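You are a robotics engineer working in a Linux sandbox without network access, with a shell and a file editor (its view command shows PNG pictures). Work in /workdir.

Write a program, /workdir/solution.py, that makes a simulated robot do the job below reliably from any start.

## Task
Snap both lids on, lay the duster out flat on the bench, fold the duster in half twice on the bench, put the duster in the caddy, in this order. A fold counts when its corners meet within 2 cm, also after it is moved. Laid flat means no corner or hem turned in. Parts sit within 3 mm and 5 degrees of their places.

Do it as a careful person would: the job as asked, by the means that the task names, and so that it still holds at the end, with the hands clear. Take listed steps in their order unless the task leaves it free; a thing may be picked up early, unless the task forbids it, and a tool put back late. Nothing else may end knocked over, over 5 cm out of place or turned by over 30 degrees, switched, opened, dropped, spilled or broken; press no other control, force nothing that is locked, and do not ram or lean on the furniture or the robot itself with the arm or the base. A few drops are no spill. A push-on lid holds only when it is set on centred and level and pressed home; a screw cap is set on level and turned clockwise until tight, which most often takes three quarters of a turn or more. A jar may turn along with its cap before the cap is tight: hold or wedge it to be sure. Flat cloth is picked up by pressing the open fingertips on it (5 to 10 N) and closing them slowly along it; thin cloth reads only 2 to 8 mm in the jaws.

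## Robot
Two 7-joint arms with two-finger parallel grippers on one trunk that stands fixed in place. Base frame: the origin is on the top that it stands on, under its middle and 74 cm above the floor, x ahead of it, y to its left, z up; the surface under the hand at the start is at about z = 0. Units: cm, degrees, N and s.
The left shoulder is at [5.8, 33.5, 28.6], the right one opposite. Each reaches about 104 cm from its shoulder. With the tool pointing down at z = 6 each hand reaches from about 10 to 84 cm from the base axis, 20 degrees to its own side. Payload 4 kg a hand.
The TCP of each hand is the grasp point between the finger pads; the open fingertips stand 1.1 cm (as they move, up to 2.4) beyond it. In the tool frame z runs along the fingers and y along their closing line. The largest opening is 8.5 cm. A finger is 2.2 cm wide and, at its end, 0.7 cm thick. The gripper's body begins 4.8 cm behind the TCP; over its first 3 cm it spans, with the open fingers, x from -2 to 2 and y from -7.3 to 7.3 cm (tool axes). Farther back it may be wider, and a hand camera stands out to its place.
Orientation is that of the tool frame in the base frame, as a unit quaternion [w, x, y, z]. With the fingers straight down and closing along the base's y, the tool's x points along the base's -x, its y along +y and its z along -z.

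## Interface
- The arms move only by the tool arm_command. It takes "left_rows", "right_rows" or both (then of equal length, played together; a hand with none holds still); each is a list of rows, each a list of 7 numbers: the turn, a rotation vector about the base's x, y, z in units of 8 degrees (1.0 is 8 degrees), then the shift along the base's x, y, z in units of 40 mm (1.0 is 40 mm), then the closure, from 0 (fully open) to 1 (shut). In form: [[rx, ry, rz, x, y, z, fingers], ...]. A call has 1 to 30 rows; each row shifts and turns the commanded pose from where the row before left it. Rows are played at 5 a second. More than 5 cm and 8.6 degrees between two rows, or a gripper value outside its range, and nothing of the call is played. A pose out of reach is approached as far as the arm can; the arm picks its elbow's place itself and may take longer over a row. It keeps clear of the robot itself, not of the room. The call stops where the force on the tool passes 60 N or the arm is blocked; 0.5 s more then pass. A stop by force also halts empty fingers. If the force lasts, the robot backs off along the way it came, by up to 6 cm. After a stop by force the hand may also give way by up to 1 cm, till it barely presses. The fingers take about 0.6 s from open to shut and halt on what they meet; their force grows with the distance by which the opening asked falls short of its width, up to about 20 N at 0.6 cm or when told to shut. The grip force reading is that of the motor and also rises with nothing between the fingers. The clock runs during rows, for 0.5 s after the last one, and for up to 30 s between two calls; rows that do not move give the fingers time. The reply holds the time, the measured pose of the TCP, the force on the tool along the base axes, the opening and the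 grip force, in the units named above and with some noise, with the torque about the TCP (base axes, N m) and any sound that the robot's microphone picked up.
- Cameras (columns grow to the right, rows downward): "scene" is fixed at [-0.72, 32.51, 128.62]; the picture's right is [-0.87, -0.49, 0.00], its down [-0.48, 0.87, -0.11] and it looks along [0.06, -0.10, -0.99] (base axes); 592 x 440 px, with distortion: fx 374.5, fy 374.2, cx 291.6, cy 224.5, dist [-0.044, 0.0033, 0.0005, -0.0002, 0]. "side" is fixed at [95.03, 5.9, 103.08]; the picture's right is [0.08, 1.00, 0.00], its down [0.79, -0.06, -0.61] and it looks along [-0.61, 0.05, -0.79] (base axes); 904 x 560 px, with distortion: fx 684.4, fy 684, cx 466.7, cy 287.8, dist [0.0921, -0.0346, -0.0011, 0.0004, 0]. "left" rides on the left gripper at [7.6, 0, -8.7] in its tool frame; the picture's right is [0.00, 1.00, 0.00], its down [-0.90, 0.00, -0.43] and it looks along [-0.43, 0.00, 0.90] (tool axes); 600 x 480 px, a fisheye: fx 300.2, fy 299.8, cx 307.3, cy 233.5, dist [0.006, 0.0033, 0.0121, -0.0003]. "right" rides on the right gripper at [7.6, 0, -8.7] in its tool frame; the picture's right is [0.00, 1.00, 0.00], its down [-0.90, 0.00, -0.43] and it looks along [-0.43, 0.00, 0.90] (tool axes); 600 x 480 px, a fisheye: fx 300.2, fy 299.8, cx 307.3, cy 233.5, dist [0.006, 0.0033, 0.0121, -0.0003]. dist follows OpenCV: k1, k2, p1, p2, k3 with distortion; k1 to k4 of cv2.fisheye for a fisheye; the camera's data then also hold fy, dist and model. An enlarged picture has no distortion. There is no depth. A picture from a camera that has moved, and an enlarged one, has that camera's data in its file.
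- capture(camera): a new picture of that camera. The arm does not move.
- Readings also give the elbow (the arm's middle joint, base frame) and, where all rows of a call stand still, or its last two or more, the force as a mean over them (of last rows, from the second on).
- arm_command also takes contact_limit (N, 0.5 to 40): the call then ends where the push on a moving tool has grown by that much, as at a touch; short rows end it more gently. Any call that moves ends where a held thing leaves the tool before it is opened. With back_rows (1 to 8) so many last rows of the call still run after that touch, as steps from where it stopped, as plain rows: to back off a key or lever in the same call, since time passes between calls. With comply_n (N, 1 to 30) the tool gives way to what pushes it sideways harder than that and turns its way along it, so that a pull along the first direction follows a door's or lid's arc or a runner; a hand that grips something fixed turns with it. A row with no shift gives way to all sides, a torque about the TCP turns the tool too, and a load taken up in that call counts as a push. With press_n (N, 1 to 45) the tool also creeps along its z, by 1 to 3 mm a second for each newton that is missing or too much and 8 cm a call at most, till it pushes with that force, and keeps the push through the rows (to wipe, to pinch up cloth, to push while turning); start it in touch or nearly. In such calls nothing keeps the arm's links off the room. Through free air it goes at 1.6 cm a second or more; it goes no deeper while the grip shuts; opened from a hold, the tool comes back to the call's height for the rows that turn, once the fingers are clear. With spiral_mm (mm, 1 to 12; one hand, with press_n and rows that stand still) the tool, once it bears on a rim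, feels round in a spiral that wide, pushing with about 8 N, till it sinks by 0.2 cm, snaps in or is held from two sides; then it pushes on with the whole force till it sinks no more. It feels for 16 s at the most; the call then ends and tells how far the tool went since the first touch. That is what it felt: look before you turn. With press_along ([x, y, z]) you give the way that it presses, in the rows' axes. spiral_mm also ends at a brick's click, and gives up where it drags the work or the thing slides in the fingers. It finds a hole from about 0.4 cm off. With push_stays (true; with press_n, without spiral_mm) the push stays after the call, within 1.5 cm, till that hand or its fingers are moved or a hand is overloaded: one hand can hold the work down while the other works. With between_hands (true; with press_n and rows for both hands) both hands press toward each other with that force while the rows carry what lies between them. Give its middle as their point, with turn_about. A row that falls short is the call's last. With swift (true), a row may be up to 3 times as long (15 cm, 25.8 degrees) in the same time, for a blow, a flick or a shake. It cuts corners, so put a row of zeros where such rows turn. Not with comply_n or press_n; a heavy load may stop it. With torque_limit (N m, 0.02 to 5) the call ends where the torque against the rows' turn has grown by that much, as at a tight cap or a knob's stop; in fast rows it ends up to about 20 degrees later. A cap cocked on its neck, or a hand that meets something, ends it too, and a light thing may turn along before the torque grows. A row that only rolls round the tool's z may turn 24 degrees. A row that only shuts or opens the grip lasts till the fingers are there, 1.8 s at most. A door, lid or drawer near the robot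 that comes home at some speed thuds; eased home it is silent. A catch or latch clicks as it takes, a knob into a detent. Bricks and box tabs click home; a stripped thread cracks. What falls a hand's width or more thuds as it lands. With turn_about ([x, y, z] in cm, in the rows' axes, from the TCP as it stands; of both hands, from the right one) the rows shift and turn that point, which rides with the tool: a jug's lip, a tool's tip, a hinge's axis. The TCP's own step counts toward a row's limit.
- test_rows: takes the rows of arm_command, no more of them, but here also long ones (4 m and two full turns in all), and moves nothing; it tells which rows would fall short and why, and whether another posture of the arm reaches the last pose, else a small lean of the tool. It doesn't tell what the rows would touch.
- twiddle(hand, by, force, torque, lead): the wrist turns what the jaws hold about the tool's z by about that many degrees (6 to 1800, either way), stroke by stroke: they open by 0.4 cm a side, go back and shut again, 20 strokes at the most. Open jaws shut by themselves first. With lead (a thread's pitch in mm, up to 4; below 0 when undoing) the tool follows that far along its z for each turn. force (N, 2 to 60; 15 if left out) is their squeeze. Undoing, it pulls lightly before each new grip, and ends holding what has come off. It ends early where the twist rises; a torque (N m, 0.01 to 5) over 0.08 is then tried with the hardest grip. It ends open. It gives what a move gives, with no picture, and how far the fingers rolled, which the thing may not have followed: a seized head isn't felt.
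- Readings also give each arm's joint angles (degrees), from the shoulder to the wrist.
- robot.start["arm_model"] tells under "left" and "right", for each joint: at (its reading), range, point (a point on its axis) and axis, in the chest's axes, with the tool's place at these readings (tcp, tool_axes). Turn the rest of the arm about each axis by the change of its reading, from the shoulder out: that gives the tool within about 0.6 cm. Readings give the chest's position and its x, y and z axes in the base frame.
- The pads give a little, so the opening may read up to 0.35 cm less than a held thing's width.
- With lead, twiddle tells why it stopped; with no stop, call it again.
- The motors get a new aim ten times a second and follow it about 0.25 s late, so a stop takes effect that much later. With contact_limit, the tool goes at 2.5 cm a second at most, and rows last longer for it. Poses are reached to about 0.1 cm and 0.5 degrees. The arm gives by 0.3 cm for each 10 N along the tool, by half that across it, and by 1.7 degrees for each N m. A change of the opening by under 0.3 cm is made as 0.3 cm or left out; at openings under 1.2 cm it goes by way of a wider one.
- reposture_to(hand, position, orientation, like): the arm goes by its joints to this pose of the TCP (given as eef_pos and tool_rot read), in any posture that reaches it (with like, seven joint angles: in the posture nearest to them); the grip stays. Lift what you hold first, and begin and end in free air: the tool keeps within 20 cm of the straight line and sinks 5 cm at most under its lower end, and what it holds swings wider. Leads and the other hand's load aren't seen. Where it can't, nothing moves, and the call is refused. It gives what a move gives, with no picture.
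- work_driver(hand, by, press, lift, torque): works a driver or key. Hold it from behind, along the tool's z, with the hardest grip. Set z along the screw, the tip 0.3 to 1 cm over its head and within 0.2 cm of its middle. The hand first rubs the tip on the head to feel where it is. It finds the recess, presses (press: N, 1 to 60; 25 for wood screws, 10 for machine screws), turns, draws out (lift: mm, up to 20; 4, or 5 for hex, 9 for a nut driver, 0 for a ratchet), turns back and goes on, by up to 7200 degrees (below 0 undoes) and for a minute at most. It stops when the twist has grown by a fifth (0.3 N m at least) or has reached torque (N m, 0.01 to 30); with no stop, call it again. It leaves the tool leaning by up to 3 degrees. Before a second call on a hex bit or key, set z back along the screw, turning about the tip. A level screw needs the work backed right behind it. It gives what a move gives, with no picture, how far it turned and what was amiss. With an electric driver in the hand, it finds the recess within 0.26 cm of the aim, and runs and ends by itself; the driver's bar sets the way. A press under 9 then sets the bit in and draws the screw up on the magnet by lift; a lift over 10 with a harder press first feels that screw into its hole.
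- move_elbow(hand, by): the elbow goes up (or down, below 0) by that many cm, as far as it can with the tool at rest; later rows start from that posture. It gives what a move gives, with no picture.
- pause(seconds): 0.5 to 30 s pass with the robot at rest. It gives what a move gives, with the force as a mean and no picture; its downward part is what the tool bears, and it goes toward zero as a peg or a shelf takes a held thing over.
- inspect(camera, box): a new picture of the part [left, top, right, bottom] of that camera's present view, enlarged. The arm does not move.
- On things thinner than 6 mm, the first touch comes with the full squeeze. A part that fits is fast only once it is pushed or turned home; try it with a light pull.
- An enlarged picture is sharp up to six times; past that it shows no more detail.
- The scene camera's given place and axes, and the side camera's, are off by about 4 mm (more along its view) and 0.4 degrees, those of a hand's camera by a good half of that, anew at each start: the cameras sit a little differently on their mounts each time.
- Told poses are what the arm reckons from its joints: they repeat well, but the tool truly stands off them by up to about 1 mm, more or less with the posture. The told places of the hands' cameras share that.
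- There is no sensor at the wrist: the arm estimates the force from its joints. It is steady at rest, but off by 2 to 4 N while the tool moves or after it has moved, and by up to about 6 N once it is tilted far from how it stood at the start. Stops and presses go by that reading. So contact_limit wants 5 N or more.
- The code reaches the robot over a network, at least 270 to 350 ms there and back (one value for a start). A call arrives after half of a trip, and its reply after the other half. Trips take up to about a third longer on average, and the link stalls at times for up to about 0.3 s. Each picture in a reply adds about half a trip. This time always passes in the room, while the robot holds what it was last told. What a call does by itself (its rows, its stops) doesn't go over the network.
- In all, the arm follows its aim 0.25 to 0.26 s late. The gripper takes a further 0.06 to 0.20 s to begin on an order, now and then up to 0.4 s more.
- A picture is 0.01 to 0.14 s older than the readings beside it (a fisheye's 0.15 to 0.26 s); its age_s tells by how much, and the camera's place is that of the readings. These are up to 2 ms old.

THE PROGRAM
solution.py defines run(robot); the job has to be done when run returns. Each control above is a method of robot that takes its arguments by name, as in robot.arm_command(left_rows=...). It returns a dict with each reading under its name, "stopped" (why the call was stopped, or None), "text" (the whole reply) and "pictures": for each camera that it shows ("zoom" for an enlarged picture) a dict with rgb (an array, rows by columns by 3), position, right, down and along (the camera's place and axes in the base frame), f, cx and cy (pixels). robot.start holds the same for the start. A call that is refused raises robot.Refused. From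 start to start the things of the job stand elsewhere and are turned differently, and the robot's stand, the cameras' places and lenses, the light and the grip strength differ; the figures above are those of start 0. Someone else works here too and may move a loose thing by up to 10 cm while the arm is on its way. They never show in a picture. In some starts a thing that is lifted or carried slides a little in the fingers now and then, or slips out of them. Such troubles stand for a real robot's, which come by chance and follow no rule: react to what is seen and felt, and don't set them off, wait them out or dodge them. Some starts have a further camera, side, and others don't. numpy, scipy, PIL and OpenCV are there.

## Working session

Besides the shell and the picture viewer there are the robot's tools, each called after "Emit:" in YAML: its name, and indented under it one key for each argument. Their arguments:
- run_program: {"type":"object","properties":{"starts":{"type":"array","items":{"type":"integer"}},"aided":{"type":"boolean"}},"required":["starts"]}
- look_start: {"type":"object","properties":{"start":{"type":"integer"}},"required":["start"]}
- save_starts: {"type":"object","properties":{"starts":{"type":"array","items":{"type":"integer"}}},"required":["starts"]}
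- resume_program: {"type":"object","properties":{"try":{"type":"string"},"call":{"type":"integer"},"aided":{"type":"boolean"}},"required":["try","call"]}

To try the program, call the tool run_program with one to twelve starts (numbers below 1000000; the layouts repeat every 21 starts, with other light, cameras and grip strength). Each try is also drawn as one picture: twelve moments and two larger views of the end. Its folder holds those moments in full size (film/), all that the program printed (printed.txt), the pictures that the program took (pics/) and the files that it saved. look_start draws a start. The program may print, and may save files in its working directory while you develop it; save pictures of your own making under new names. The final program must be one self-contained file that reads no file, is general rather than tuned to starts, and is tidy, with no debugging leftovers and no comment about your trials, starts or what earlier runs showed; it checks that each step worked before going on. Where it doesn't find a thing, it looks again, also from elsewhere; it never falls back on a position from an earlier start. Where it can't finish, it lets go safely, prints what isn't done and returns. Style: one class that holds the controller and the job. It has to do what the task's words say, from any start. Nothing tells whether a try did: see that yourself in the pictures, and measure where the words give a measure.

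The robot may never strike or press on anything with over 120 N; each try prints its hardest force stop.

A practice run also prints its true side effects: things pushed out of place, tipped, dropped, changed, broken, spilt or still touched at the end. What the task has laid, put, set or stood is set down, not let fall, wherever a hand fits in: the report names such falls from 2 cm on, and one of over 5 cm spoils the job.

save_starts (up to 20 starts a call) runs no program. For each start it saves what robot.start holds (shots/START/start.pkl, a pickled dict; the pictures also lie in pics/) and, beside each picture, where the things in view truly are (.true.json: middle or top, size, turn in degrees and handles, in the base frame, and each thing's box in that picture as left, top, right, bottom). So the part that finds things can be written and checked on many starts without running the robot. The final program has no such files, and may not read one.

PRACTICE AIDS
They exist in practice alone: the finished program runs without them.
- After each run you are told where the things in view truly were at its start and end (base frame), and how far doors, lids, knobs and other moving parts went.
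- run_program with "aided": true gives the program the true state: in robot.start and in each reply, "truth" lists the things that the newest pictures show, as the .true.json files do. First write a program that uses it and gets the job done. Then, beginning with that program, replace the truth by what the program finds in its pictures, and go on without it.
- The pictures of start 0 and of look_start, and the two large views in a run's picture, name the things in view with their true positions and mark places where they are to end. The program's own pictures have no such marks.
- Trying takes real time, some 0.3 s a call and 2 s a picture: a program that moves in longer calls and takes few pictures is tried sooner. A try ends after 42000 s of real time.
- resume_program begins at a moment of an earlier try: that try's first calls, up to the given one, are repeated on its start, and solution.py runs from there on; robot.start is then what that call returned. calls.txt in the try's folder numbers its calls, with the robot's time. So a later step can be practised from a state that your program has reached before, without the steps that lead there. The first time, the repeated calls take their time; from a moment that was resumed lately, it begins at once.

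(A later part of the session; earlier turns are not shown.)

```bash
cd /workdir && cat src/head.py src/shape.py
```

```text
"""Two-armed job: snap both tin lids on, spread the duster, fold it twice and put it in the caddy.

Units are cm, degrees and N; places are in the robot's base frame.
"""
import itertools

import cv2
import numpy as np
from scipy import ndimage, optimize
from scipy.spatial.transform import Rotation

HANDS = ('left', 'right')
SIGN = {'left': 1, 'right': -1}
TOOL_DOWN = Rotation.from_matrix(np.diag([-1.0, 1.0, -1.0]))
UPPER_ARM, FOREARM, HAND_LENGTH = 42.1, 31.4, 30.95
SHOULDER_AHEAD, SHOULDER_ASIDE = 6.0, 33.0
WRIST_GAP = 18.3
FULL_OPENING = 8.53
# Balls that enclose a hand: toward its camera, along the closing line, behind the TCP, radius.
HAND_BALLS = np.array([[7.6, 0, 9.5, 2.3], [-4.7, 0, 10, 2.6], [0, 5.3, 6, 2.0], [0, -5.3, 6, 2.0],
                       [5.5, 2.5, 18, 3.0], [5.5, -2.5, 18, 3.0], [0, 0, HAND_LENGTH, 7.5]])


def unit(vector):
    return np.asarray(vector, float) / max(np.linalg.norm(vector), 1e-9)


def heading(degrees):
    return np.array([np.cos(np.radians(degrees)), np.sin(np.radians(degrees))])


def bearing(vector):
    return np.degrees(np.arctan2(vector[1], vector[0]))


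def wrap(degrees, period=360.0):
    return (degrees + period / 2) % period - period / 2


def left_of(vector):
    return np.array([-vector[1], vector[0]])


def distance(a, b):
    return float(np.linalg.norm(np.subtract(a, b)))


def tip_depth(opening):
    """How far the fingertips stand beyond the TCP at this opening."""
    return np.sqrt(5.715 ** 2 - (opening / 2 - 0.6) ** 2) - 3.305


def tool_rotation(yaw, lean):
    """Fingers down, turned by yaw; lean (degrees, a level vector) tips the wrist that way."""
    tip = Rotation.from_rotvec([-lean[1], lean[0], 0.0], degrees=True)
    return tip * Rotation.from_euler('z', yaw, degrees=True) * TOOL_DOWN


def up_of(lean):
    """A hand's axis, from the fingertips toward the wrist, at a lean or at each of many."""
    lean = np.radians(lean)
    tilt = np.linalg.norm(lean, axis=-1, keepdims=True)
    return np.concatenate([lean * np.sinc(tilt / np.pi), np.cos(tilt)], -1)


def wrist_of(aim):
    return aim[..., :3] + HAND_LENGTH * up_of(aim[..., 4:6])


def tilt_of(aim):
    return aim[4:6] @ heading(aim[3])


def tip_aims(xy, height, yaw, opening, tilts, pitches):
    """Aims that hold the fingertips at a place, tilted about their closing line and pitched along it."""
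    lean = np.outer(tilts, heading(yaw)) + np.outer(pitches, heading(yaw + 90))
    up, depth = up_of(lean), tip_depth(opening)
    heel = 1.1 * np.abs(np.sin(np.radians(tilts))) + (0.75 + opening / 2) * np.abs(np.sin(np.radians(pitches)))
    return np.column_stack([xy + up[:, :2] * (depth - 0.5), height + depth * up[:, 2] + heel,
                            np.full(len(lean), yaw), lean, np.full(len(lean), opening)])


def least_y(aims):
    """How far toward -y a hand's bulk stands at each of these aims."""
    yaw, up = np.radians(aims[:, 3:4]), up_of(aims[:, 4:6])
    camera, closing, behind, radius = HAND_BALLS.T
    return (aims[:, 1:2] - np.sin(yaw) * camera + np.cos(yaw) * closing + up[:, 1:2] * behind - radius).min(1)


def row_between(aim, goal):
    turn = tool_rotation(goal[3], goal[4:6]) * tool_rotation(aim[3], aim[4:6]).inv()
    row = [*(turn.as_rotvec(degrees=True) / 8), *((goal[:3] - aim[:3]) / 4), np.clip(1 - goal[6] / FULL_OPENING, 0, 1)]
    return [float(value) for value in row]


def project(picture, points):
    """Pixels at which points of the base frame show in a picture."""
    offset = np.asarray(points, float) - picture['position']
    x, y, z = offset @ picture['right'], offset @ picture['down'], offset @ picture['along']
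    k = picture.get('dist')
    if picture.get('model') == 'fisheye':
        radius = np.hypot(x, y) + 1e-12
        angle = np.arctan2(radius, z)
        scale = angle * np.polyval([k[3], k[2], k[1], k[0], 1.0], angle ** 2) / radius
        u, v = x * scale, y * scale
    else:
        u, v = x / np.maximum(z, 1e-3), y / np.maximum(z, 1e-3)
        if k is not None:
            r2 = np.minimum(u * u + v * v, 2.0)
            scale = np.polyval([k[4], k[1], k[0], 1.0], r2)
            u, v = (u * scale + 2 * k[2] * u * v + k[3] * (r2 + 2 * u * u),
                    v * scale + k[2] * (r2 + 2 * v * v) + 2 * k[3] * u * v)
    return np.stack([picture['cx'] + picture['f'] * u, picture['cy'] + picture.get('fy', picture['f']) * v], -1)


def sample(picture, points):
    """Colours of a picture at a grid of points, and which of the points it shows."""
    pixels = project(picture, points).astype(np.float32)
    rows, columns = picture['rgb'].shape[:2]
    shown = (pixels[..., 0] > 1) & (pixels[..., 0] < columns - 2) & (pixels[..., 1] > 1) & (pixels[..., 1] < rows - 2)
    colours = cv2.remap(picture['rgb'].astype(np.float32), pixels[..., 0], pixels[..., 1], cv2.INTER_LINEAR)
    return colours, shown


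def yellowness(colours):
    logs = np.log(colours + 4.0)
    return 2 * logs[..., 1] - logs[..., 0] - logs[..., 2]


def top_view(picture, low, high, height, step):
    """The picture redrawn from above on the level plane at this height; rows run along x."""
    x, y = np.meshgrid(np.arange(low[0], high[0], step), np.arange(low[1], high[1], step), indexing='ij')
    return sample(picture, np.stack([x, y, np.full_like(x, height)], -1))


SIDE = 31.0
LAYER = 0.12
PINCH = 4.6
GATHERED = 1.3
CELL = 0.15
WORK_LOW, WORK_HIGH = np.array([8.0, -56.0]), np.array([60.0, 62.0])


def cloth_mask(picture, height):
    """The largest yellow patch on the bench as a top-view mask, and whether all of it is in view."""
    colours, shown = top_view(picture, WORK_LOW, WORK_HIGH, height, CELL)
    colours = cv2.GaussianBlur(colours, (0, 0), 0.7)
    yellow = yellowness(colours)
    lit = shown & (colours[..., 0] > 0.55 * np.median(colours[..., 0][shown]))
    wood = np.percentile(yellow[lit], 40)
    mask = ndimage.binary_opening((yellow > wood + 0.17) & shown & (colours[..., 0] > 35), iterations=1)
    labels, count = ndimage.label(ndimage.binary_closing(mask, iterations=3))
    if count == 0:
        return None, False
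    mask = ndimage.binary_fill_holes(labels == 1 + np.argmax(np.bincount(labels.ravel())[1:]))
    if mask.sum() * CELL ** 2 < 50:
        return None, False
    rim = ndimage.binary_dilation(mask, iterations=5) & ~mask
    hidden = ~shown | (colours[..., 0] < 0.3 * np.median(colours[..., 0][mask]))
    return mask, (rim & hidden).sum() < 0.03 * rim.sum()


def outline_of(mask, spacing=0.25):
    """The edge of a mask as evenly spaced points, anticlockwise seen from above."""
    contour = max(cv2.findContours(mask.astype(np.uint8), cv2.RETR_EXTERNAL, cv2.CHAIN_APPROX_NONE)[0], key=len)
    points = ndimage.gaussian_filter1d(contour[:, 0, ::-1] * CELL + WORK_LOW, 1.5, axis=0, mode='wrap')
    if cv2.contourArea(points.astype(np.float32), oriented=True) < 0:
        points = points[::-1]
    closed = np.vstack([points, points[:1]])
    along = np.r_[0, np.cumsum(np.linalg.norm(np.diff(closed, axis=0), axis=1))]
    marks = np.arange(0, along[-1], spacing)
    return np.stack([np.interp(marks, along, closed[:, axis]) for axis in (0, 1)], -1)


def area_of(outline):
    return cv2.contourArea(outline.astype(np.float32))


def tips_of(outline, reach=14):
    """The outline's convex corners, each with its place, its angle and the way into the cloth."""
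    ahead, behind = np.roll(outline, -reach, 0) - outline, np.roll(outline, reach, 0) - outline
    angles = (bearing(behind.T) - bearing(ahead.T)) % 360
    tips = []
    for index in np.flatnonzero((angles == ndimage.minimum_filter1d(angles, 17, mode='wrap')) & (angles < 150)):
        inward = heading(bearing(ahead[index]) + angles[index] / 2)
        tips.append({'index': index, 'point': outline[index], 'angle': angles[index], 'inward': inward})
    return tips


def whole_edges(outline, tips, corner):
    """Pairs of tips that may lie on one hem, each after its doubt; corner is a tip known to be the cloth's own."""
    pairs = []
    for first, second in itertools.permutations(tips, 2):
        steps = (second['index'] - first['index']) % len(outline)
        length = distance(first['point'], second['point'])
        if not 0.55 * SIDE < length < 1.25 * SIDE or steps > len(outline) / 2:
            continue
        stretch = np.roll(outline, -first['index'], 0)[:steps] - first['point']
        bow = stretch @ left_of(unit(second['point'] - first['point']))
        doubt = (max(0.0, SIDE - 1.0 - length) / 2.5 + max(0.0, length - SIDE - 0.7) / 1.0
                 + max(0.0, -bow.min() - 0.4) / 0.8 + max(0.0, bow.max() - 1.0) / 2.0)
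        for tip in (first, second):
            if corner and tip['index'] == corner['index']:
                doubt -= 1.0
            else:
                doubt += max(0.0, tip['angle'] - 98) / 15 + max(0.0, 80 - tip['angle']) / 25
        pairs.append((doubt, first, second))
    return pairs


def straight_run(outline, index, sense):
    """For how many points the outline runs straight on from an index, anticlockwise (sense 1) or clockwise."""
    points = outline[(index + sense * np.arange(min(4 * int(SIDE), len(outline) // 2))) % len(outline)]
    for count in range(16, len(points)):
        off = (points[4:count] - points[4]) @ left_of(unit(points[count] - points[4]))
        if (sense * off).min() < -0.7 or (sense * off).max() > 1.1:
            return count - 6
    return len(points) - 1


def trailing_tip(outline, laid):
    """The tip that came down first as the duster was laid, which is one of its own corners."""
    return min(tips_of(outline), key=lambda tip: tip['point'] @ laid['way'] + 0.04 * abs(tip['angle'] - 85), default=None)


def hold_points(outline, laid):
    """Pairs of points to hang the duster from, anticlockwise along its outline, the most promising first.

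    Best are the two ends of a hem. Next best is a corner with a point far along one of its hems.
    The side by which it was last held is left out: it may be a fold that only looks like a hem.
    """
    tips = tips_of(outline)
    tail = trailing_tip(outline, laid) if laid else None
    if laid:
        head = (outline @ laid['way']).max()
        held = lambda tip: tip['point'] @ laid['way'] > head - (7.0 if laid['hands'] == 2 else 4.0)
    pairs = []
    for doubt, first, second in whole_edges(outline, tips, tail):
        count = held(first) + held(second) if laid else 0
        if count < (laid['hands'] if laid else 1):
            pairs.append((doubt + 1.0 * count + 1.5 * (not laid), first['point'], second['point']))
    for sense in (1, -1) if tail else ():
        run = straight_run(outline, tail['index'], sense)
        far = outline[(tail['index'] + sense * max(run - 4, 72)) % len(outline)]
        pairs.append((5.0 - run / 60, *(tail['point'], far)[::sense]))
    return [pair[1:] for pair in sorted(pairs, key=lambda pair: pair[0]) if pair[0] < (5.0 if tail else 3.0)]


def drag_tips(outline, laid, misses):
    """Tips to drag the duster by, the likeliest corner first; each miss moves on to the next."""
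    tail = trailing_tip(outline, laid) if laid else None
    tips = sorted(tips_of(outline), key=lambda tip: abs(tip['angle'] - 65) - 100 * (tail is not None and tip['index'] == tail['index']))
    middle = outline.mean(axis=0)
    tips += [{'point': point, 'inward': unit(middle - point)} for point in outline[::len(outline) // 8]]
    return tips[misses % len(tips):] + tips[:misses % len(tips)]


def pinch_spot(outline, point, yaw, opening, caution):
    """The place nearest to a point of the outline where fingers turned by yaw find enough cloth between them."""
    axes, step = np.array([heading(yaw), heading(yaw + 90)]), 0.1
    patch = np.zeros((241, 241), np.uint8)
    cv2.fillPoly(patch, [np.round((outline - point) @ axes.T / step + 120).astype(np.int32)], 1)
    cover = cv2.blur(patch.astype(np.float32), (int((2.9 + 2 * caution) / step) | 1, int((opening + 1.5 + caution) / step) | 1))
    across, along = (np.indices(patch.shape) - 120) * step
    cost = np.hypot(along, across) + 7.5 * (1 - cover) + 20 * np.maximum(0, 0.6 - cover)
    best = np.unravel_index(np.argmin(cost), cost.shape)
    return point + np.array([along[best], across[best]]) @ axes


def fit_quad(outline):
    """The four corners, anticlockwise, of the straight-sided figure that fits an outline best."""
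    quad = cv2.boxPoints(cv2.minAreaRect(outline.astype(np.float32))).astype(float)
    if cv2.contourArea(quad.astype(np.float32), oriented=True) < 0:
        quad = quad[::-1]
    for band in (2.5, 1.0):
        lines = []
        for start, end in zip(quad, np.roll(quad, -1, 0)):
            way = unit(end - start)
            along, off = (outline - start) @ way, (outline - start) @ left_of(way)
            near = (np.abs(off) < band) & (np.abs(along / distance(start, end) - 0.5) < 0.38)
            if near.sum() < 8:
                return quad
            line = cv2.fitLine(outline[near].astype(np.float32), cv2.DIST_HUBER, 0.15, 0.01, 0.01).ravel()
            normal = left_of(line[:2])
            lines.append([*normal, normal @ line[2:]])
        lines = np.array(lines, float)
        quad = np.array([np.linalg.lstsq(lines[[k - 1, k], :2], lines[[k - 1, k], 2], rcond=None)[0] for k in range(4)])
    return quad


def side_lengths(quad):
    return np.linalg.norm(np.roll(quad, -1, 0) - quad, axis=1)


def flat_faults(outline):
    """How far an outline falls short of the spread square: at its worst corner, and along its hems."""
    quad = fit_quad(outline)
    corner = max(np.linalg.norm(outline - point, axis=1).min() for point in quad)
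    dent = max(cv2.pointPolygonTest(quad.astype(np.float32), (float(x), float(y)), True) for x, y in outline)
    return corner, max(dent, np.abs(side_lengths(quad) - SIDE).max())
```

```bash
cd /workdir && cat src/caddy.py src/motion.py src/dev.py src/y1.py
```

```text
CADDY_SIZE = np.array([27.0, 30.0])
TRAY_SIZE, TRAY_MIDDLE, TRAY_FLOOR = np.array([25.8, 21.6]), np.array([0.0, -3.6]), 0.6


def in_caddy(caddy, xy):
    """A point in the frame of a caddy [x, y, yaw]: along its shelf, and toward the shelf."""
    return (np.asarray(xy) - caddy[:2]) @ np.array([heading(caddy[2]), heading(caddy[2] + 90)]).T


def from_caddy(caddy, local):
    return caddy[:2] + np.asarray(local) @ np.array([heading(caddy[2]), heading(caddy[2] + 90)])


def caddy_corners(caddy):
    return from_caddy(caddy, CADDY_SIZE / 2 * np.array([[1, 1], [-1, 1], [-1, -1], [1, -1]]))

class Job:
    """The controller of both arms, and the job that it does with them.

    A hand's aim is [x, y, z, yaw, lean_x, lean_y, opening]. Yaw is kept unwrapped so that the
    wrist never turns through its stop.
    """

    def __init__(self, robot):
        self.robot = robot
        self.reading = robot.start
        self.shoulder, self.aim = {}, {}
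        chest = np.array(robot.start['chest position'])
        for hand in HANDS:
            self.shoulder[hand] = chest + [SHOULDER_AHEAD, SIGN[hand] * SHOULDER_ASIDE, 0.0]
            opening = self.opening(hand)
            self.aim[hand] = np.array([0, 0, 0, 0, 0, 0, 0.0 if opening < 1.5 else min(opening, FULL_OPENING)])
            self.resync(hand)
        self.wall = -np.inf
        self.front_edge = self.caddy = None
        self.heard = ''

    # ------------------------------------------------------------------ readings

    def position(self, hand):
        return np.array(self.reading[hand + '_eef_pos'], float)

    def opening(self, hand):
        return self.reading[hand + '_gripper_width']

    def force(self, hand):
        return np.array(self.reading[hand + '_contact_force'], float)

    def azimuth(self, hand, point):
        return bearing(np.asarray(point[:2]) - self.shoulder[hand][:2])

    def resync(self, hand):
        """Take the measured pose as the hand's aim."""
        w, x, y, z = self.reading[hand + '_tool_rot']
        rotation = Rotation.from_quat([x, y, z, w])
        up = -rotation.apply([0, 0, 1])
        lean = unit(up[:2]) * np.degrees(np.arccos(np.clip(up[2], -1, 1)))
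        yaw = (tool_rotation(0, lean).inv() * rotation).as_rotvec(degrees=True)[2]
        roll = self.reading[hand + '_joint angles'][6] * -SIGN[hand]
        about = self.azimuth(hand, self.position(hand)) + roll - 180
        self.aim[hand][:6] = [*self.position(hand), about + wrap(-yaw - about), *lean]

    # ------------------------------------------------------------------ reach

    def in_reach(self, hand, aims, margin=0.0):
        """Which of these aims keep the elbow and the wrist's bend in range, and the hand off the wall."""
        wrist = wrist_of(aims) - self.shoulder[hand]
        span, level = np.linalg.norm(wrist, axis=1), np.linalg.norm(wrist[:, :2], axis=1)
        bend = np.arccos(np.clip((span ** 2 + FOREARM ** 2 - UPPER_ARM ** 2) / (2 * span * FOREARM), -1, 1))
        rise = np.arcsin(wrist[:, 2] / span) - bend
        forearm = np.column_stack([wrist[:, :2] * (np.cos(rise) / level)[:, None], np.sin(rise)])
        kink = np.degrees(np.arccos(np.clip(-(forearm * up_of(aims[:, 4:6])).sum(1), -1, 1)))
        return ((span > 24.9 + margin) & (span < 72.6 - margin) & (level > 14) & (kink < 113 - margin)
                & (least_y(aims) > self.wall))

    def pose(self, hand, xy, z, yaw=None, opening=None, lean=(0.0, 0.0)):
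        """An aim at this place, which departs from the given lean only as far as reach demands."""
        aim = self.aim[hand]
        aim = np.array([*xy[:2], z, aim[3] if yaw is None else yaw, *lean, aim[6] if opening is None else opening])
        extra = np.stack(np.meshgrid(*[np.arange(-44, 45, 2.0)] * 2), -1).reshape(-1, 2)
        aims = np.tile(aim, (len(extra), 1))
        aims[:, 4:6] += extra
        reached = self.in_reach(hand, aims)
        return aims[reached][np.argmin(np.linalg.norm(extra[reached], axis=1))] if reached.any() else aim

    def yaw_for(self, hand, xy, yaw, period=360.0, prefer=-180.0):
        """The turn equal to yaw (within the period) that is nearest a chosen point of the wrist's range."""
        middle = self.azimuth(hand, xy) + prefer
        return middle + wrap(yaw - middle, period)

    def tip_poses(self, places, height, opening, tilts=None, pitch=(0.0, 0.0), stiffness=None):
        """Aims that put fingertips at places {hand: (xy, yaw)} with the wrists apart, and their cost; or None.

        The hands keep as near as they can to tilts, one for each, and to pitch, a level vector.
        The pitch gives way only where it has a stiffness, which weighs it against the tilt.
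        """
        gives = [0] if stiffness is None else [0, -3, 3, -6, 6, -10, 10, -15, 15, -21, 21, -28, 28]
        tilt, give = (grid.ravel() for grid in np.meshgrid(np.arange(-36, 37, 2.0), gives))
        aims, costs = [], []
        for hand, (xy, yaw) in places.items():
            choices = tip_aims(xy, height, yaw, opening, tilt, heading(yaw + 90) @ pitch + give)
            reached = self.in_reach(hand, choices, 0.3)
            if abs(yaw - self.azimuth(hand, xy) + 180) > 168 or not reached.any():
                return None
            aims.append(choices[reached])
            costs.append(((tilt - (tilts[hand] if tilts else 0.0)) ** 2 + (stiffness or 0.0) * give ** 2)[reached])
        cost = costs[0]
        if len(places) == 2:
            gaps = np.linalg.norm(wrist_of(aims[0])[:, None] - wrist_of(aims[1])[None], axis=2)
            cost = np.where(gaps > WRIST_GAP, costs[0][:, None] + costs[1][None], np.inf)
        if np.isinf(cost.min()):
            return None
        best = np.unravel_index(np.argmin(cost), cost.shape)
        return {**{hand: choices[index] for hand, choices, index in zip(places, aims, best)}, 'cost': np.sqrt(cost.min())}

    # ------------------------------------------------------------------ motion

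    def paths(self, legs, step, turn_step):
        """Each hand's aims, one a row, through waypoints; a leg may give its own step or rows."""
        hands = [hand for hand in HANDS if any(hand in leg for leg in legs)]
        paths = {hand: [self.aim[hand]] for hand in hands}
        for leg in legs:
            count = leg.get('rows', 1)
            for hand in hands:
                change = leg.get(hand, paths[hand][-1]) - paths[hand][-1]
                turn = abs(change[3]) + np.linalg.norm(change[4:6])
                count = max(count, np.linalg.norm(change[:3]) / leg.get('step', step), turn / turn_step)
            for hand in hands:
                last = paths[hand][-1]
                paths[hand] += list(np.linspace(last, leg.get(hand, last), int(np.ceil(count - 1e-6)) + 1)[1:])
        return paths

    def can_move(self, *legs):
        """Whether the robot finds every one of these waypoints in reach."""
        paths = self.paths([{hand: leg[hand] for hand in HANDS if hand in leg} for leg in legs], 40.0, 70.0)
        rows = {hand + '_rows': [row_between(*pair) for pair in zip(path, path[1:])][:30] for hand, path in paths.items()}
        text = self.robot.test_rows(**rows)['text']
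        if 'every row is in reach' not in text: self.note('TEST', text[:300])  #DEV
        return 'every row is in reach' in text

    def move(self, *legs, step=4.5, **options):
        """Go through waypoints, each of which gives hands their next aim. True if the hands got there."""
        paths = self.paths(legs, step, 8.2)
        self.heard = ''
        for first in range(0, len(next(iter(paths.values()))) - 1, 30):
            parts = {hand: path[first:first + 31] for hand, path in paths.items()}
            rows = {hand + '_rows': [row_between(*pair) for pair in zip(part, part[1:])] for hand, part in parts.items()}
            self.reading = self.robot.arm_command(**rows, **options)
            self.heard += ' '.join(line for line in self.reading['text'].splitlines() if line.startswith('heard'))
            self.aim.update({hand: part[-1].copy() for hand, part in parts.items()})
            self.trace(paths, options)  #DEV
            short = any(distance(self.aim[hand][:3], self.position(hand)) > 1.5 for hand in parts)
            if self.reading['stopped'] or short:
                for hand in parts:
                    self.resync(hand)
                return False
        return True

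    def straighten(self, hand):
        """Bring an arm whose elbow has swung aside back to its upright posture."""
        if abs(self.reading[hand + '_joint angles'][2]) < 45:
            return
        aim = self.park(hand)
        aim[3] = self.yaw_for(hand, aim[:2], aim[3], 360.0)
        sense, azimuth = -SIGN[hand], self.azimuth(hand, aim[:2])
        x, y, z, w = tool_rotation(aim[3], aim[4:6]).as_quat()
        like = [sense * azimuth, 20.0, 0.0, 90.0, 0.0, 70.0, sense * (aim[3] - azimuth + 180)]
        try:
            self.reading = self.robot.reposture_to(hand=hand, position=aim[:3].tolist(), orientation=[w, x, y, z], like=like)
        except self.robot.Refused as error:
            self.note('REPOSTURE refused', error)  #DEV
            return
        self.note('REPOSTURE', hand, self.reading[hand + '_joint angles'], self.reading['text'][:200])  #DEV
        self.resync(hand)

    def shifted(self, hand, x=0.0, y=0.0, z=0.0, opening=None):
        aim = self.aim[hand] + [x, y, z, 0, 0, 0, 0]
        if opening is not None:
            aim[6] = opening
        return aim

    def picture(self, camera):
        reply = self.robot.capture(camera=camera)
        self.truth = reply.get('truth', self.truth)  #DEV
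        return reply['pictures'][camera]

    def enlarged(self, camera, view, points):
        """An enlarged picture of the part of a camera's view that holds these points."""
        pixels = project(view, points)
        rows, columns = view['rgb'].shape[:2]
        low, high = np.maximum(pixels.min(0), 0), np.minimum(pixels.max(0), [columns - 1, rows - 1])
        reply = self.robot.inspect(camera=camera, box=[int(value) for value in (*low, *high)])
        self.truth = reply.get('truth', self.truth)  #DEV
        return reply['pictures']['zoom']

    truth = None
    t0 = None
    def note(self, *a):
        with open('log.txt', 'a') as f: print(*a, file=f)
    def trace(self, paths, options):
        import time
        r = self.reading
        if r.get('truth'): self.truth = r['truth']
        now = time.time(); self.t0 = self.t0 or now
        s = f"  . t={r['clock']} ({now-self.t0:.0f}s)"
        for h in paths:
            s += f" {h[0].upper()} {np.round(self.position(h),1).tolist()} y{self.aim[h][3]:.0f} l{np.linalg.norm(self.aim[h][4:6]):.0f} F{np.round(self.force(h)).astype(int).tolist()} w{self.opening(h)} g{r[h+'_grip_force']}"
            e = distance(self.position(h), self.aim[h][:3])
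            if e > 0.5 and not r['stopped']: s += f' OFF{e:.1f}'
        if options: s += ' ' + str(options)
        ex = [l for l in r['text'].split('\n') if not l.startswith(('left_', 'right_', 'chest', 'clock', 'right joints', 'left joints'))]
        self.note(s, ' | '.join(ex)[:330])
    def things(self, name):
        return [t for t in (self.truth or self.robot.start.get('truth') or []) if t['name'] == name]
    def du(self, tag=''):
        t = self.things('duster')
        if not t: return None
        t = t[0]
        c = np.array(t['own_corners']); d = lambda i, j: round(distance(c[i], c[j]), 1)
        self.note('DUSTER', tag, 'own', t['own_corners'], 'open', t['lies_open'], 'top', t['top_z'], 'sides', d(0, 1), d(1, 2), d(2, 3), d(3, 0), 'diag', d(0, 2), d(1, 3))
        return np.array(t['own_corners'])
    nsave = 0
    def dump(self, pic, tag, marks=(), low=(14, -14), high=(60, 54), outline=None):
        import pickle
        self.nsave += 1
        t = self.things('duster')
        col, _ = top_view(pic, low, high, 0.2, 0.125)
        im = np.ascontiguousarray(col.clip(0, 255).astype(np.uint8)[:, :, ::-1])
        px = lambda p: (int((p[1]-low[1])*8), int((p[0]-low[0])*8))
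        if outline is not None:
            for p in outline[::2]: im[min(max(px(p)[1], 0), im.shape[0]-1), min(max(px(p)[0], 0), im.shape[1]-1)] = 0
        if t:
            for k, c in enumerate(t[0]['own_corners']):
                cv2.circle(im, px(c), 3, (255, 0, 0), 1); cv2.putText(im, f'{k}', px(np.add(c, 0.5)), 0, 0.6, (255, 0, 0), 2)
        for m in marks: cv2.circle(im, px(m), 6, (0, 0, 255), 2)
        cv2.imwrite(f'v{self.nsave:02d}_{tag}.png', im)
        pickle.dump(dict(pic=pic, truth=t), open(f'v{self.nsave:02d}_{tag}.pkl', 'wb'))
    def true_caddy(self):
        t = [t for t in self.things('caddy') if 'top' in t][0]
        return np.array([*(t['top'][:2] + 3.6 * heading(t['yaw'] + 270)), wrap(t['yaw'] + 180)])
    def true_wall(self):
        return self.things('bench')[0]['top'][1] - 81 + 0.7
    def gaps(self, tag, way):
        if not self.things('duster'): return
        c = np.array(self.things('duster')[0]['own_corners']); r = (c - c.mean(0))
        d = sorted(round(distance(a, b), 1) for a, b in itertools.combinations(c, 2))
        self.note('GAPS', tag, 'along', (r[:, :2] @ way).round(1), 'across', (r[:, :2] @ left_of(way)).round(1), 'z', c[:, 2], 'top', self.things('duster')[0]['top_z'], 'max', d[1] if d[-1] > 25 else d[-1])
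    def halves(self, plan):
        if not self.things('duster'): return
        c = np.array(self.things('duster')[0]['own_corners'])[:, :2]; m = np.mean([self.position(h)[:2] for h in HANDS], 0)
        self.note('HALVES', ((c - m) @ heading(plan['line'] - 90)).round(1))
    def key(self):
        return int(round(self.robot.start['pictures']['scene']['position'][0]*100 + self.robot.start['pictures']['scene']['position'][1]*100))

    views = {}
    def peek(self, tag, centre, size=9.0, camera='side'):
        if camera not in self.views or camera in HANDS:
            try: self.views[camera] = self.picture(camera)
            except self.robot.Refused: camera = 'scene'; self.views[camera] = self.picture(camera)
        view = self.views[camera]
        c = np.array([*centre[:2], centre[2] if len(centre) > 2 else 1.5])
        pts = [c + size*(a*np.array(view['right']) + b*np.array(view['down'])) for a in (-1, 1) for b in (-.75, .75)]
        z = self.enlarged(camera, view, pts)
        self.nsave += 1
        cv2.imwrite(f'p{self.nsave:02d}_{tag}.png', cv2.resize(z['rgb'][:, :, ::-1], (480, 360), interpolation=cv2.INTER_AREA))
    filming = False
    def film(self, tag):
        if self.filming:
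            hs = [h for h in HANDS if self.opening(h) < 7] or HANDS
            c = np.mean([self.position(h) for h in hs], 0)
            self.peek(tag, [c[0], c[1], c[2]/2], 26.0)

    var = dict(tries=14, corner=1.0, hem=1.1, thick=0.42, slack=0.8, bias=(0.4, 0.0))
    def work(self):
        self.truth = self.robot.start['truth']
        self.caddy = self.true_caddy(); self.front_edge = 55.5
        self.wall = self.true_wall()
        near = np.array(self.things('duster')[0]['centre'][:2]) if self.things('duster') else np.array([34., 0])
        self.outline = self.spread(near)
        for layers in (1, 2):
            ok = self.fold(self.outline, layers)
            self.outline = self.see_cloth(np.array([37.0, self.work_y()]), 0.2 * layers + 0.1); self.dump(self.seen, f'fold{layers}', outline=self.outline)
            self.note('SIDES', ok, side_lengths(fit_quad(self.outline)).round(1), 'area', round(area_of(self.outline)))
            if not ok: return
        ok = self.stow(self.outline)
        place = from_caddy(self.caddy, TRAY_MIDDLE)
        self.outline = self.see_cloth(place, 1.1); self.dump(self.seen, 'stow', low=place - 23, high=place + 23, outline=self.outline)
        self.note('SIDES', ok, side_lengths(fit_quad(self.outline)).round(1), 'area', round(area_of(self.outline)))

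def run(robot):
    try:
        Job(robot).work()
    except RuntimeError as error:
        print(error)
```

```bash
cd /workdir && sed -n 1,200p src/cloth.py
```

```text
    # ------------------------------------------------------------------ handling cloth

    def park(self, hand):
        """An aim that keeps a hand out of the way and out of the other's view."""
        xy = self.shoulder[hand][:2] + ([34.0, 12.0] if hand == 'left' else [32.0, 12.0])
        return self.pose(hand, xy, 26.0, self.yaw_for(hand, xy, self.aim[hand][3]), FULL_OPENING)

    def raised(self, height=15.0):
        """A leg that takes both hands straight up to at least this height."""
        return {hand: self.pose(hand, aim[:2], max(height, aim[2]), lean=aim[4:6]) for hand, aim in self.aim.items()}

    def see_cloth(self, near, height=0.2):
        """The duster's outline, seen from above by the left hand."""
        for hand in HANDS:
            self.straighten(hand)
        for attempt in range(5):
            spot = np.array([np.clip(near[0], 30, 44) + 0.5, np.clip(near[1], -18, 45)])
            yaw = self.yaw_for('left', spot, 180)
            right = self.park('right') if spot[1] > 4 else self.aside()
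            self.move(self.raised(), {'right': right, 'left': self.pose('left', spot, 35 + 2 * attempt, yaw, FULL_OPENING)}, {'rows': 2})
            view = self.picture('left')
            mask, whole = cloth_mask(view, height)
            if mask is None:
                near = np.array([38.0, (40.0, -18.0, 10.0, 25.0, 10.0)[attempt]])
                continue
            outline = outline_of(mask)
            self.seen = view
            if whole or attempt == 4:
                return outline
            near = (outline.min(0) + outline.max(0)) / 2
        raise RuntimeError('the duster was not found')

    def aside(self):
        """An aim that takes the right hand far out, off the caddy."""
        xy = self.shoulder['right'][:2] + [56.0, 0.0]
        return self.pose('right', xy, 30.0, self.yaw_for('right', xy, self.aim['right'][3]), FULL_OPENING)

    def holds(self, hand):
        return self.opening(hand) > 0.06

    def press(self, hands, force):
        """Lower the fingertips the last bit, till each hand bears on what is under it with about this force."""
        rest = {hand: self.force(hand)[2] for hand in hands}
        for _ in range(6):
            legs = {}
            for hand in hands:
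                miss = force - (self.force(hand)[2] - rest[hand])
                if abs(miss) > 2.0:
                    legs[hand] = self.shifted(hand, z=-(0.4 if miss > force - 1.5 else np.clip(miss / 24, -0.5, 0.35)))
            if not legs:
                break
            self.move(legs)

    def sweeps(self, hands, openings, front):
        """Legs that set the fingers to these openings along the bench; only the one toward front moves."""
        legs = []
        for opening in openings:
            legs.append({})
            for hand in hands:
                was = self.aim[hand][6]
                rise = (tip_depth(opening) - tip_depth(was)) * up_of(self.aim[hand][4:6])
                legs[-1][hand] = self.shifted(hand, *(rise + [*(front * (opening - was) / 2), 0.0]), opening)
        return legs

    def above(self, aims, height=13.0):
        return {hand: self.pose(hand, aims[hand][:2], height, aims[hand][3], aims[hand][6], aims[hand][4:6])
                for hand in HANDS if hand in aims}

    def pinch(self, plan, force=7.5, step=0.7):
        """Press the open fingertips on the cloth, gather it slowly, ease off, shut and lift a little."""
        low, hands = plan['low'], list(plan['yaws'])
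        idle = {hand: self.park(hand) for hand in HANDS if hand not in hands}
        if not self.move({**idle, **self.above(low, 20.0)}, self.above(low, 9.0), {**low, 'step': 3.0}):
            return False
        self.press(hands, force)
        opening = self.aim[hands[0]][6]
        legs = self.sweeps(hands, np.linspace(opening, GATHERED, int(np.ceil((opening - GATHERED) / step)) + 1)[1:], plan['front'])
        eased = {hand: legs[-1][hand] + [0, 0, 0.2 + force / 30, 0, 0, 0, 0] for hand in hands}
        shut = {hand: np.array([*eased[hand][:6], 0.0]) for hand in hands}
        self.move(*legs, legs[-1], eased, eased, eased, shut, shut, shut)
        self.move({**{hand: self.shifted(hand, z=2.0) for hand in hands}, 'step': 1.0})
        self.du('pinched'); self.note('PINCH', {h: (int(np.linalg.norm(self.aim[h][4:6])), self.opening(h), self.reading[h + '_grip_force']) for h in hands})  #DEV
        return True

    def release(self, hands, front, opening):
        """Open fingers that rest on the cloth, which smooths their pinch out, and rise."""
        legs = self.sweeps(hands, np.arange(GATHERED, opening + 0.8, 0.6), front)
        self.move(*legs, {**{hand: legs[-1][hand] + [0, 0, 3, 0, 0, 0, 0] for hand in hands}, 'step': 1.5})

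    def put_back(self, plan):
        """Lower fingers that have just pinched onto the bench again, and let go."""
        hands = list(plan['yaws'])
        self.move({**{hand: self.shifted(hand, z=-2.35) for hand in hands}, 'step': 1.0})
        self.release(hands, plan['front'], plan['opening'])
        self.move(self.raised())

    def draw_off(self, way):
        """Let go of a fold: loosen the fingers and draw them off it."""
        self.move({**{hand: self.shifted(hand, z=0.5, opening=1.8) for hand in HANDS}, 'rows': 3})
        self.move({**{hand: self.shifted(hand, *(2.5 * way), 2.5) for hand in HANDS}, 'step': 1.0})

    def track(self, plan, stages, span):
        """Legs that take a plan's hands, a span apart, through stages; or None if one is out of reach.

        A stage gives the point between the fingertips, the share of the turn done, the height,
        the pitch and the length of a row.
        """
        legs = []
        for middle, done, height, pitch, step in stages:
            line = heading(plan['line'] + plan['turn'] * done)
            places = {hand: (middle + SIGN[hand] * span / 2 * line, yaw + plan['swing'] * done) for hand, yaw in plan['yaws'].items()}
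            aims = self.tip_poses(places, height, 0.0, plan['tilts'], pitch, 0.2 if height > 3 else 3.0)
            if aims is None:
                return None
            legs.append({**aims, 'step': step})
        return legs

    def laying(self, plan, span, end, way, hang, drag, floor, pitch=0.0):
        """Legs that draw hanging cloth down along a way, to end with the fingertips about end.

        The hands always go farther ahead than down, so the cloth stays taut and takes no pleat.
        """
        stages = ((5.0 + hang + drag, 2.7 + hang, 0.0, 3.0), (3.5 + (hang + drag) / 2, 1.2 + hang / 2, 0.6, 2.5),
                  (3.5, 1.2, 1.0, 2.5), (0.0, 0.0, 1.0, 1.2))
        return self.track(plan, [(end - back * way, 1.0, floor + height, pitch * share * way, step)
                                 for back, height, share, step in stages], span)

    def plan(self, spots, ridge, opening, front, final, lay, clearance=0.0):
        """A plan to pinch a ridge up at spots {hand: xy}, carry the cloth and lay it down; or None.

        In the air the line from the right hand to the left turns to the bearing final, and the
        ridge into that line. lay holds the arguments of laying.
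        """
        points = list(spots.values())
        span = distance(points[0], points[-1])
        line = bearing(spots['left'] - spots['right']) if span else ridge
        turn, twist = wrap(final - line, 360 if span else 180), wrap(ridge - line, 180)
        yaws = {}
        for hand, spot in spots.items():
            goal = lay['end'] + SIGN[hand] * span / 2 * heading(final)
            shift = (self.azimuth(hand, goal) - self.azimuth(hand, spot) - turn + twist) / 2
            yaws[hand] = self.yaw_for(hand, spot, line + twist + 90 * (1 + SIGN[hand]), 360 if 0 < span < 21 else 180, shift - 180)
        grounds = [self.ground(spot) for spot in points]
        arms = [np.linspace(self.shoulder[hand][:2], spot, 30) for hand, spot in spots.items()]
        gap = np.linalg.norm(arms[0][:, None] - arms[-1][None], axis=2).min()
        if None in grounds or gap < 0.3 * span:
            return None
        low = self.tip_poses({hand: (spots[hand], yaws[hand]) for hand in spots}, max(grounds) + 0.8, opening)
        if low is None:
            return None
        plan = {'low': low, 'yaws': yaws, 'tilts': {hand: tilt_of(low[hand]) for hand in spots}, 'line': line, 'turn': turn,
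                'swing': turn - twist, 'span': max(0.0, span - 0.3), 'opening': opening, 'front': front, 'lay': lay}
        plan['legs'] = self.laying(plan, plan['span'], **lay)
        start = np.mean(points, axis=0) - front * opening / 2
        over = lay['end'] - (5.0 + lay['hang'] + lay['drag']) * lay['way']
        top = lay['floor'] + 2.7 + lay['hang'] + clearance
        stages = ((0.0, 0.45), (0.0, 0.85), (0.2, 1.0), (0.45, 1.0), (0.72, 1.0), (1.0, 1.0))
        plan['lift'] = plan['legs'] and self.track(plan, [(start + (over - start) * done, done, top * risen, np.zeros(2), 3.0)
                                                          for done, risen in stages], plan['span'])
        if not plan['lift']:
            return None
        plan['cost'] = (low['cost'] + 0.5 * max(leg['cost'] for leg in plan['lift'] + plan['legs']) + plan['legs'][-1]['cost']
                        + 0.25 * abs(twist) + 30 * (1 - gap / span if span else 0))
        return plan

    def best_of(self, plans):
        """The cheapest of these plans that the robot finds in reach, or None."""
        for plan in sorted(filter(None, plans), key=lambda plan: plan['cost'])[:4]:
            if self.can_move(self.above(plan['low']), plan['low'], *plan['lift'], *plan['legs']):
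                self.note('PLAN cost', round(plan['cost']), 'line', round(plan['line']), 'turn', round(plan['turn']), 'swing', round(plan['swing']), 'span', round(plan['span'], 1), 'tilts', [round(t) for t in plan['tilts'].values()])  #DEV
                self.dump(self.seen, 'plan', [plan['low'][h][:2] for h in plan['yaws']], outline=self.outline)  #DEV
                return plan
        return None

    def carry(self, hands, legs):
        """Move with cloth in these hands. If one loses it or is stopped, lay it down and give False."""
        if self.move(*legs) and all(map(self.holds, hands)):
            return True
        holding = [hand for hand in hands if self.holds(hand)]
        self.note('SLIP', holding)  #DEV
        middle = np.array([38.0, self.work_y()])
        if len(holding) == 2:
            shift = middle - np.mean([self.aim[hand][:2] for hand in HANDS], axis=0)
            over = {hand: self.shifted(hand, *shift) for hand in HANDS}
            self.move(self.raised(22.0), self.above(over, 22.0), self.above(over, 4.0))
        elif holding:
            hand, other = holding[0], HANDS[holding[0] == 'left']
            along = np.array([0.0, SIGN[hand]])
            self.move(self.raised(20.0), {other: self.park(other)}, {hand: self.pose(hand, self.aim[hand][:2], 38.0)},
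                      {hand: self.pose(hand, middle - 12 * along, 38.0)}, {hand: self.pose(hand, middle + 14 * along, 3.6)})
        self.move({hand: self.shifted(hand, opening=PINCH) for hand in hands}, {'rows': 3})
        return False

    def pull_taut(self, plan):
        """Draw the hands apart till the cloth between them is taut; gives the span then."""
        line = heading(plan['line'] + plan['turn'])
        before = (self.position('left') - self.position('right'))[:2] @ line
        room = max(4.0, 38.0 - plan['span'])
        self.move({hand: self.shifted(hand, *(SIGN[hand] * room / 2 * line)) for hand in HANDS}, step=0.45, contact_limit=5)
```

```bash
cd /workdir && sed -n 200,400p src/cloth.py
```

```text
        self.move({hand: self.shifted(hand, *(SIGN[hand] * room / 2 * line)) for hand in HANDS}, step=0.45, contact_limit=5)
        span = plan['span'] + (self.position('left') - self.position('right'))[:2] @ line - before
        self.note('SPAN', round(plan['span'], 1), round(span, 1), self.force('left'), self.force('right'))  #DEV
        return span - self.var['slack']

    # ------------------------------------------------------------------ spreading

    def work_y(self):
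        """The middle, across the bench, of the free place on which the duster is laid."""
        return max(8.0, caddy_corners(self.caddy)[:, 1].max() + SIDE / 2 + 3.0)

    def ground(self, spot):
        """The height of what lies under a spot, or None where fingers have no room."""
        along, across = np.abs(in_caddy(self.caddy, spot))
        if along > CADDY_SIZE[0] / 2 + 4.5 or across > CADDY_SIZE[1] / 2 + 4.5:
            return 0.0 if spot[0] < self.front_edge - 2.0 else None
        along, across = np.abs(in_caddy(self.caddy, spot) - TRAY_MIDDLE)
        return TRAY_FLOOR if along < TRAY_SIZE[0] / 2 - 4 and across < TRAY_SIZE[1] / 2 - 4 else None

    def drag_plan(self, outline, tip, caution, opening):
        """A plan to hang the duster from one tip and draw it out along the bench, so that a corner trails."""
        end = np.array([38.0, min(self.work_y() + 26, 50.0)])
        lay = {'end': end, 'way': heading(90), 'hang': 36.0, 'drag': 1.0, 'floor': 0.3}
        ridges = bearing(tip['inward']) + np.array([0, 45, 90, 135])
        spots = [pinch_spot(outline, tip['point'], ridge, opening, caution) for ridge in ridges]
        plans = [self.plan({'left': spot}, ridge, opening, np.zeros(2), ridge + turn, lay)
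                 for spot, ridge in zip(spots, ridges) for turn in (0, 45)]
        return self.best_of(plans)

    def hang_plan(self, outline, ends, caution, opening):
        """A plan to hang the duster from two points, between which its outline runs anticlockwise."""
        lay = {'end': np.array([self.front_edge - 6.0, self.work_y()]), 'way': heading(0), 'hang': SIDE - 4.5, 'drag': 1.0, 'floor': 0.25}
        line, plans = bearing(ends[1] - ends[0]), []
        for twist in (0, 45, -45, 90):
            spots = [pinch_spot(outline, point, line + twist, opening, caution) for point in ends]
            ridge = bearing(spots[1] - spots[0])
            front = heading(ridge - 90) * (twist == 0)
            if distance(*spots) > 12 + abs(twist) / 30:
                plans += [self.plan(dict(zip(HANDS, both)), ridge + twist, opening, front, 90.0, lay) for both in (spots, spots[::-1])]
        return self.best_of(plans)

    def draw_back(self, middle):
        """Slide the spread duster back from the bench's edge, with fingertips pressed on its near hem."""
        spots = {hand: middle + [-SIDE + PINCH + 4.5, SIGN[hand] * 11.5] for hand in HANDS}
        places = {hand: (spot - [7.0, 0.0], self.yaw_for(hand, spot, 0.0, 180)) for hand, spot in spots.items()}
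        ends = self.tip_poses(places, 0.6, 0.0, stiffness=1.0)
        low = {hand: ends[hand] + [7.0, 0, 0, 0, 0, 0, 0] for hand in HANDS}
        if self.move(self.raised(9.0), self.above(low, 9.0), {**low, 'step': 3.0}):
            self.press(HANDS, 5.0)
            slid = {hand: self.shifted(hand, x=-7.0) for hand in HANDS}
            self.move({**slid, 'step': 1.0}, {**{hand: slid[hand] + [0, 0, 2, 0, 0, 0, 0] for hand in HANDS}, 'step': 1.0})

    def lay_out(self, plan):
        """With the duster pinched by a plan: lift it, pull it taut and lay it down. Gives how it was laid, or None.

        Held by a whole hem, it is let go at the bench's edge, where that hem can drop open.
        """
        hands, lay, legs, by_hem = list(plan['yaws']), plan['lay'], plan['legs'], False
        if not self.carry(hands, plan['lift']):
            return None
        if len(hands) == 2:
            span = self.pull_taut(plan)
            by_hem = SIDE - 6.0 < span < SIDE - 1.0
            end = lay['end'] + [5.7 * by_hem, max(0.0, span / 2 - SIDE / 2)]
            lay = {**lay, 'end': end, 'drag': lay['drag'] + 4.0 * by_hem}
            legs = self.laying(plan, span, **lay) or legs
        self.du('hang')  #DEV
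        if not self.carry(hands, legs):
            return None
        self.du('laid')  #DEV
        self.release(hands, lay['way'] * (len(hands) == 2), plan['opening'])
        if by_hem:
            self.du('released')  #DEV
            self.draw_back(lay['end'])
        return {'way': lay['way'], 'hands': len(hands)}

    def spread(self, near):
        """Work the duster flat: hang it from ever better points of a hem, till it is held by two corners."""
        laid, misses, barren = None, 0, 0
        for attempt in range(self.var['tries']):
            self.outline = outline = self.see_cloth(near)
            corner, hem = flat_faults(outline)
            self.du('look'); self.note('SHAPE', attempt, 'area', round(area_of(outline)), 'faults', round(corner, 2), round(hem, 2), 'misses', misses, 't', self.reading['clock'])  #DEV
            if corner < self.var['corner'] and hem < self.var['hem']:
                self.dump(self.seen, 'flat', outline=outline)  #DEV
                return outline
            barren = 0 if area_of(outline) > 0.7 * SIDE ** 2 else barren + 1
            caution, opening = 0.6 * (misses % 3), PINCH
            plans = itertools.chain(
                (self.hang_plan(outline, ends, caution, opening) for ends in hold_points(outline, laid) if barren % 6 and misses < 3 or not barren and misses < 3),
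                (self.drag_plan(outline, tip, caution, opening) for tip in drag_tips(outline, laid, misses)))
            plan = next(filter(None, plans), None)
            if plan is None:
                raise RuntimeError('the duster lies out of reach')
            near = outline.mean(axis=0)
            pinched = self.pinch(plan)
            readings = [self.opening(hand) for hand in plan['yaws']]
            if not pinched or min(readings) < 0.15 or (max(readings) > self.var['thick'] and misses < 1):
                if pinched:
                    self.put_back(plan)
                misses += 1
                continue
            laid, misses = self.lay_out(plan), 0
            near = np.array([38.0, self.work_y() + 6 * (len(plan['yaws']) == 1)])
        raise RuntimeError('the duster is not spread out flat')

    # ------------------------------------------------------------------ folding and stowing

    def fold(self, outline, layers):
        """Lift the duster by its middle line, so that its halves meet, and lay it over. True if that was done.

        The first fold is laid aslant, where both hands can then come close together for the second.
        """
        quad = fit_quad(outline)
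        middles = (quad + np.roll(quad, -1, 0)) / 2
        way, opening, floor, pitch = (heading(-58), 4.0, 0.3, 30.0) if layers == 1 else (heading(0), 8.0, 0.55, 35.0)
        lay = {'end': np.array([36.0 + layers - 1, self.work_y()]) + 6.5 * way, 'way': way, 'hang': SIDE / 2 + 0.4 - opening / 2,
               'drag': 0.0, 'floor': floor, 'pitch': pitch}
        plans = []
        for left, right in zip(middles, np.roll(middles, 2, 0)):
            line = unit(left - right)
            if layers == 1 or distance(left, right) < 0.7 * SIDE:
                shift = left_of(line) * self.var['bias'][layers - 1]
                spots = {'left': left - (1.2 + 0.4 * layers) * line + shift, 'right': right + 1.6 * line + shift}
                plans.append(self.plan(spots, bearing(line), opening, np.zeros(2), bearing(way) + 90, lay))
        plan = self.best_of(plans)
        if plan is None or not self.pinch(plan, 8.0, 0.45 if layers == 1 else 0.6):
            return False
        self.halves(plan)  #DEV
        if min(map(self.opening, HANDS)) < (0.15, 0.36)[layers - 1]:
            self.put_back(plan)
            return False
        if not self.carry(HANDS, plan['lift'] + [{'rows': 3}]):
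            return False
        self.gaps('hang', way)  #DEV
        if not self.carry(HANDS, plan['legs']):
            return False
        self.draw_off(way)
        self.gaps(f'fold{layers}', way)  #DEV
        return True

    def stow_plans(self, outline):
        """Plans to take the folded duster beside its last crease and lay it square in the caddy's tray."""
        quad = fit_quad(outline)
        middle = quad.mean(axis=0)
        front = max((-left_of(unit(side)) for side in np.roll(quad, -1, 0) - quad), key=lambda normal: normal[0])
        line, opening, flap = left_of(front), 7.5, 1.3
        spots = {}
        for hand in HANDS:
            offsets = outline - middle - SIGN[hand] * 5.8 * line
            crease = (offsets[np.abs(offsets @ line) < 1.5] @ front).max()
            spots[hand] = middle + SIGN[hand] * 5.8 * line + (crease - flap - opening / 2) * front
        body = SIDE / 2 + 0.3 - opening - flap
        for square in np.arange(0, 360, 90) + self.caddy[2]:
            for askew, along, across in itertools.product(np.arange(-24, 25, 6), (0, -2.2, 2.2, -4, 4), (0, -1.2, 1.2, 2.4)):
                final = wrap(square + askew)
                room = TRAY_SIZE / 2 - (SIDE / 4 + 0.3) * np.abs(heading(askew)).sum()
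                if not 0 < final < 125 or abs(along) > room[0] or abs(across) > room[1]:
                    continue
                way = heading(final - 90)
                end = from_caddy(self.caddy, TRAY_MIDDLE + [along, across]) + (body - SIDE / 4) * way
                lay = {'end': end, 'way': way, 'hang': body, 'drag': -2.0, 'floor': TRAY_FLOOR + 0.7}
                plan = self.plan(spots, bearing(line), opening, front, final, lay, clearance=4.0)
                if plan and all(self.in_reach(hand, plan['legs'][-1][hand][None] + [*(way * opening / 2), -1, 0, 0, 0, 0])[0] for hand in HANDS):
                    plan['cost'] += 0.5 * abs(askew) + abs(along) + 3 * abs(across)
                    yield plan

    def stow(self, outline):
        """Carry the folded duster into the caddy. True if it was laid there."""
        plan = self.best_of(self.stow_plans(outline))
        if plan is None or not self.pinch(plan, 8.0, 0.6):
            return False
        self.gaps('pinch', plan['front'])  #DEV
        if min(map(self.opening, HANDS)) < 0.36:
            self.put_back(plan)
            return False
        if not self.carry(HANDS, plan['lift']):
            return False
        self.gaps('hang', plan['lay']['way'])  #DEV
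        if not self.carry(HANDS, plan['legs']):
            return False
        self.press(HANDS, 5.0)
        self.gaps('laid', plan['lay']['way'])  #DEV
        self.release(HANDS, plan['lay']['way'], plan['opening'])
        self.gaps('stow', plan['lay']['way'])  #DEV
        return True
```

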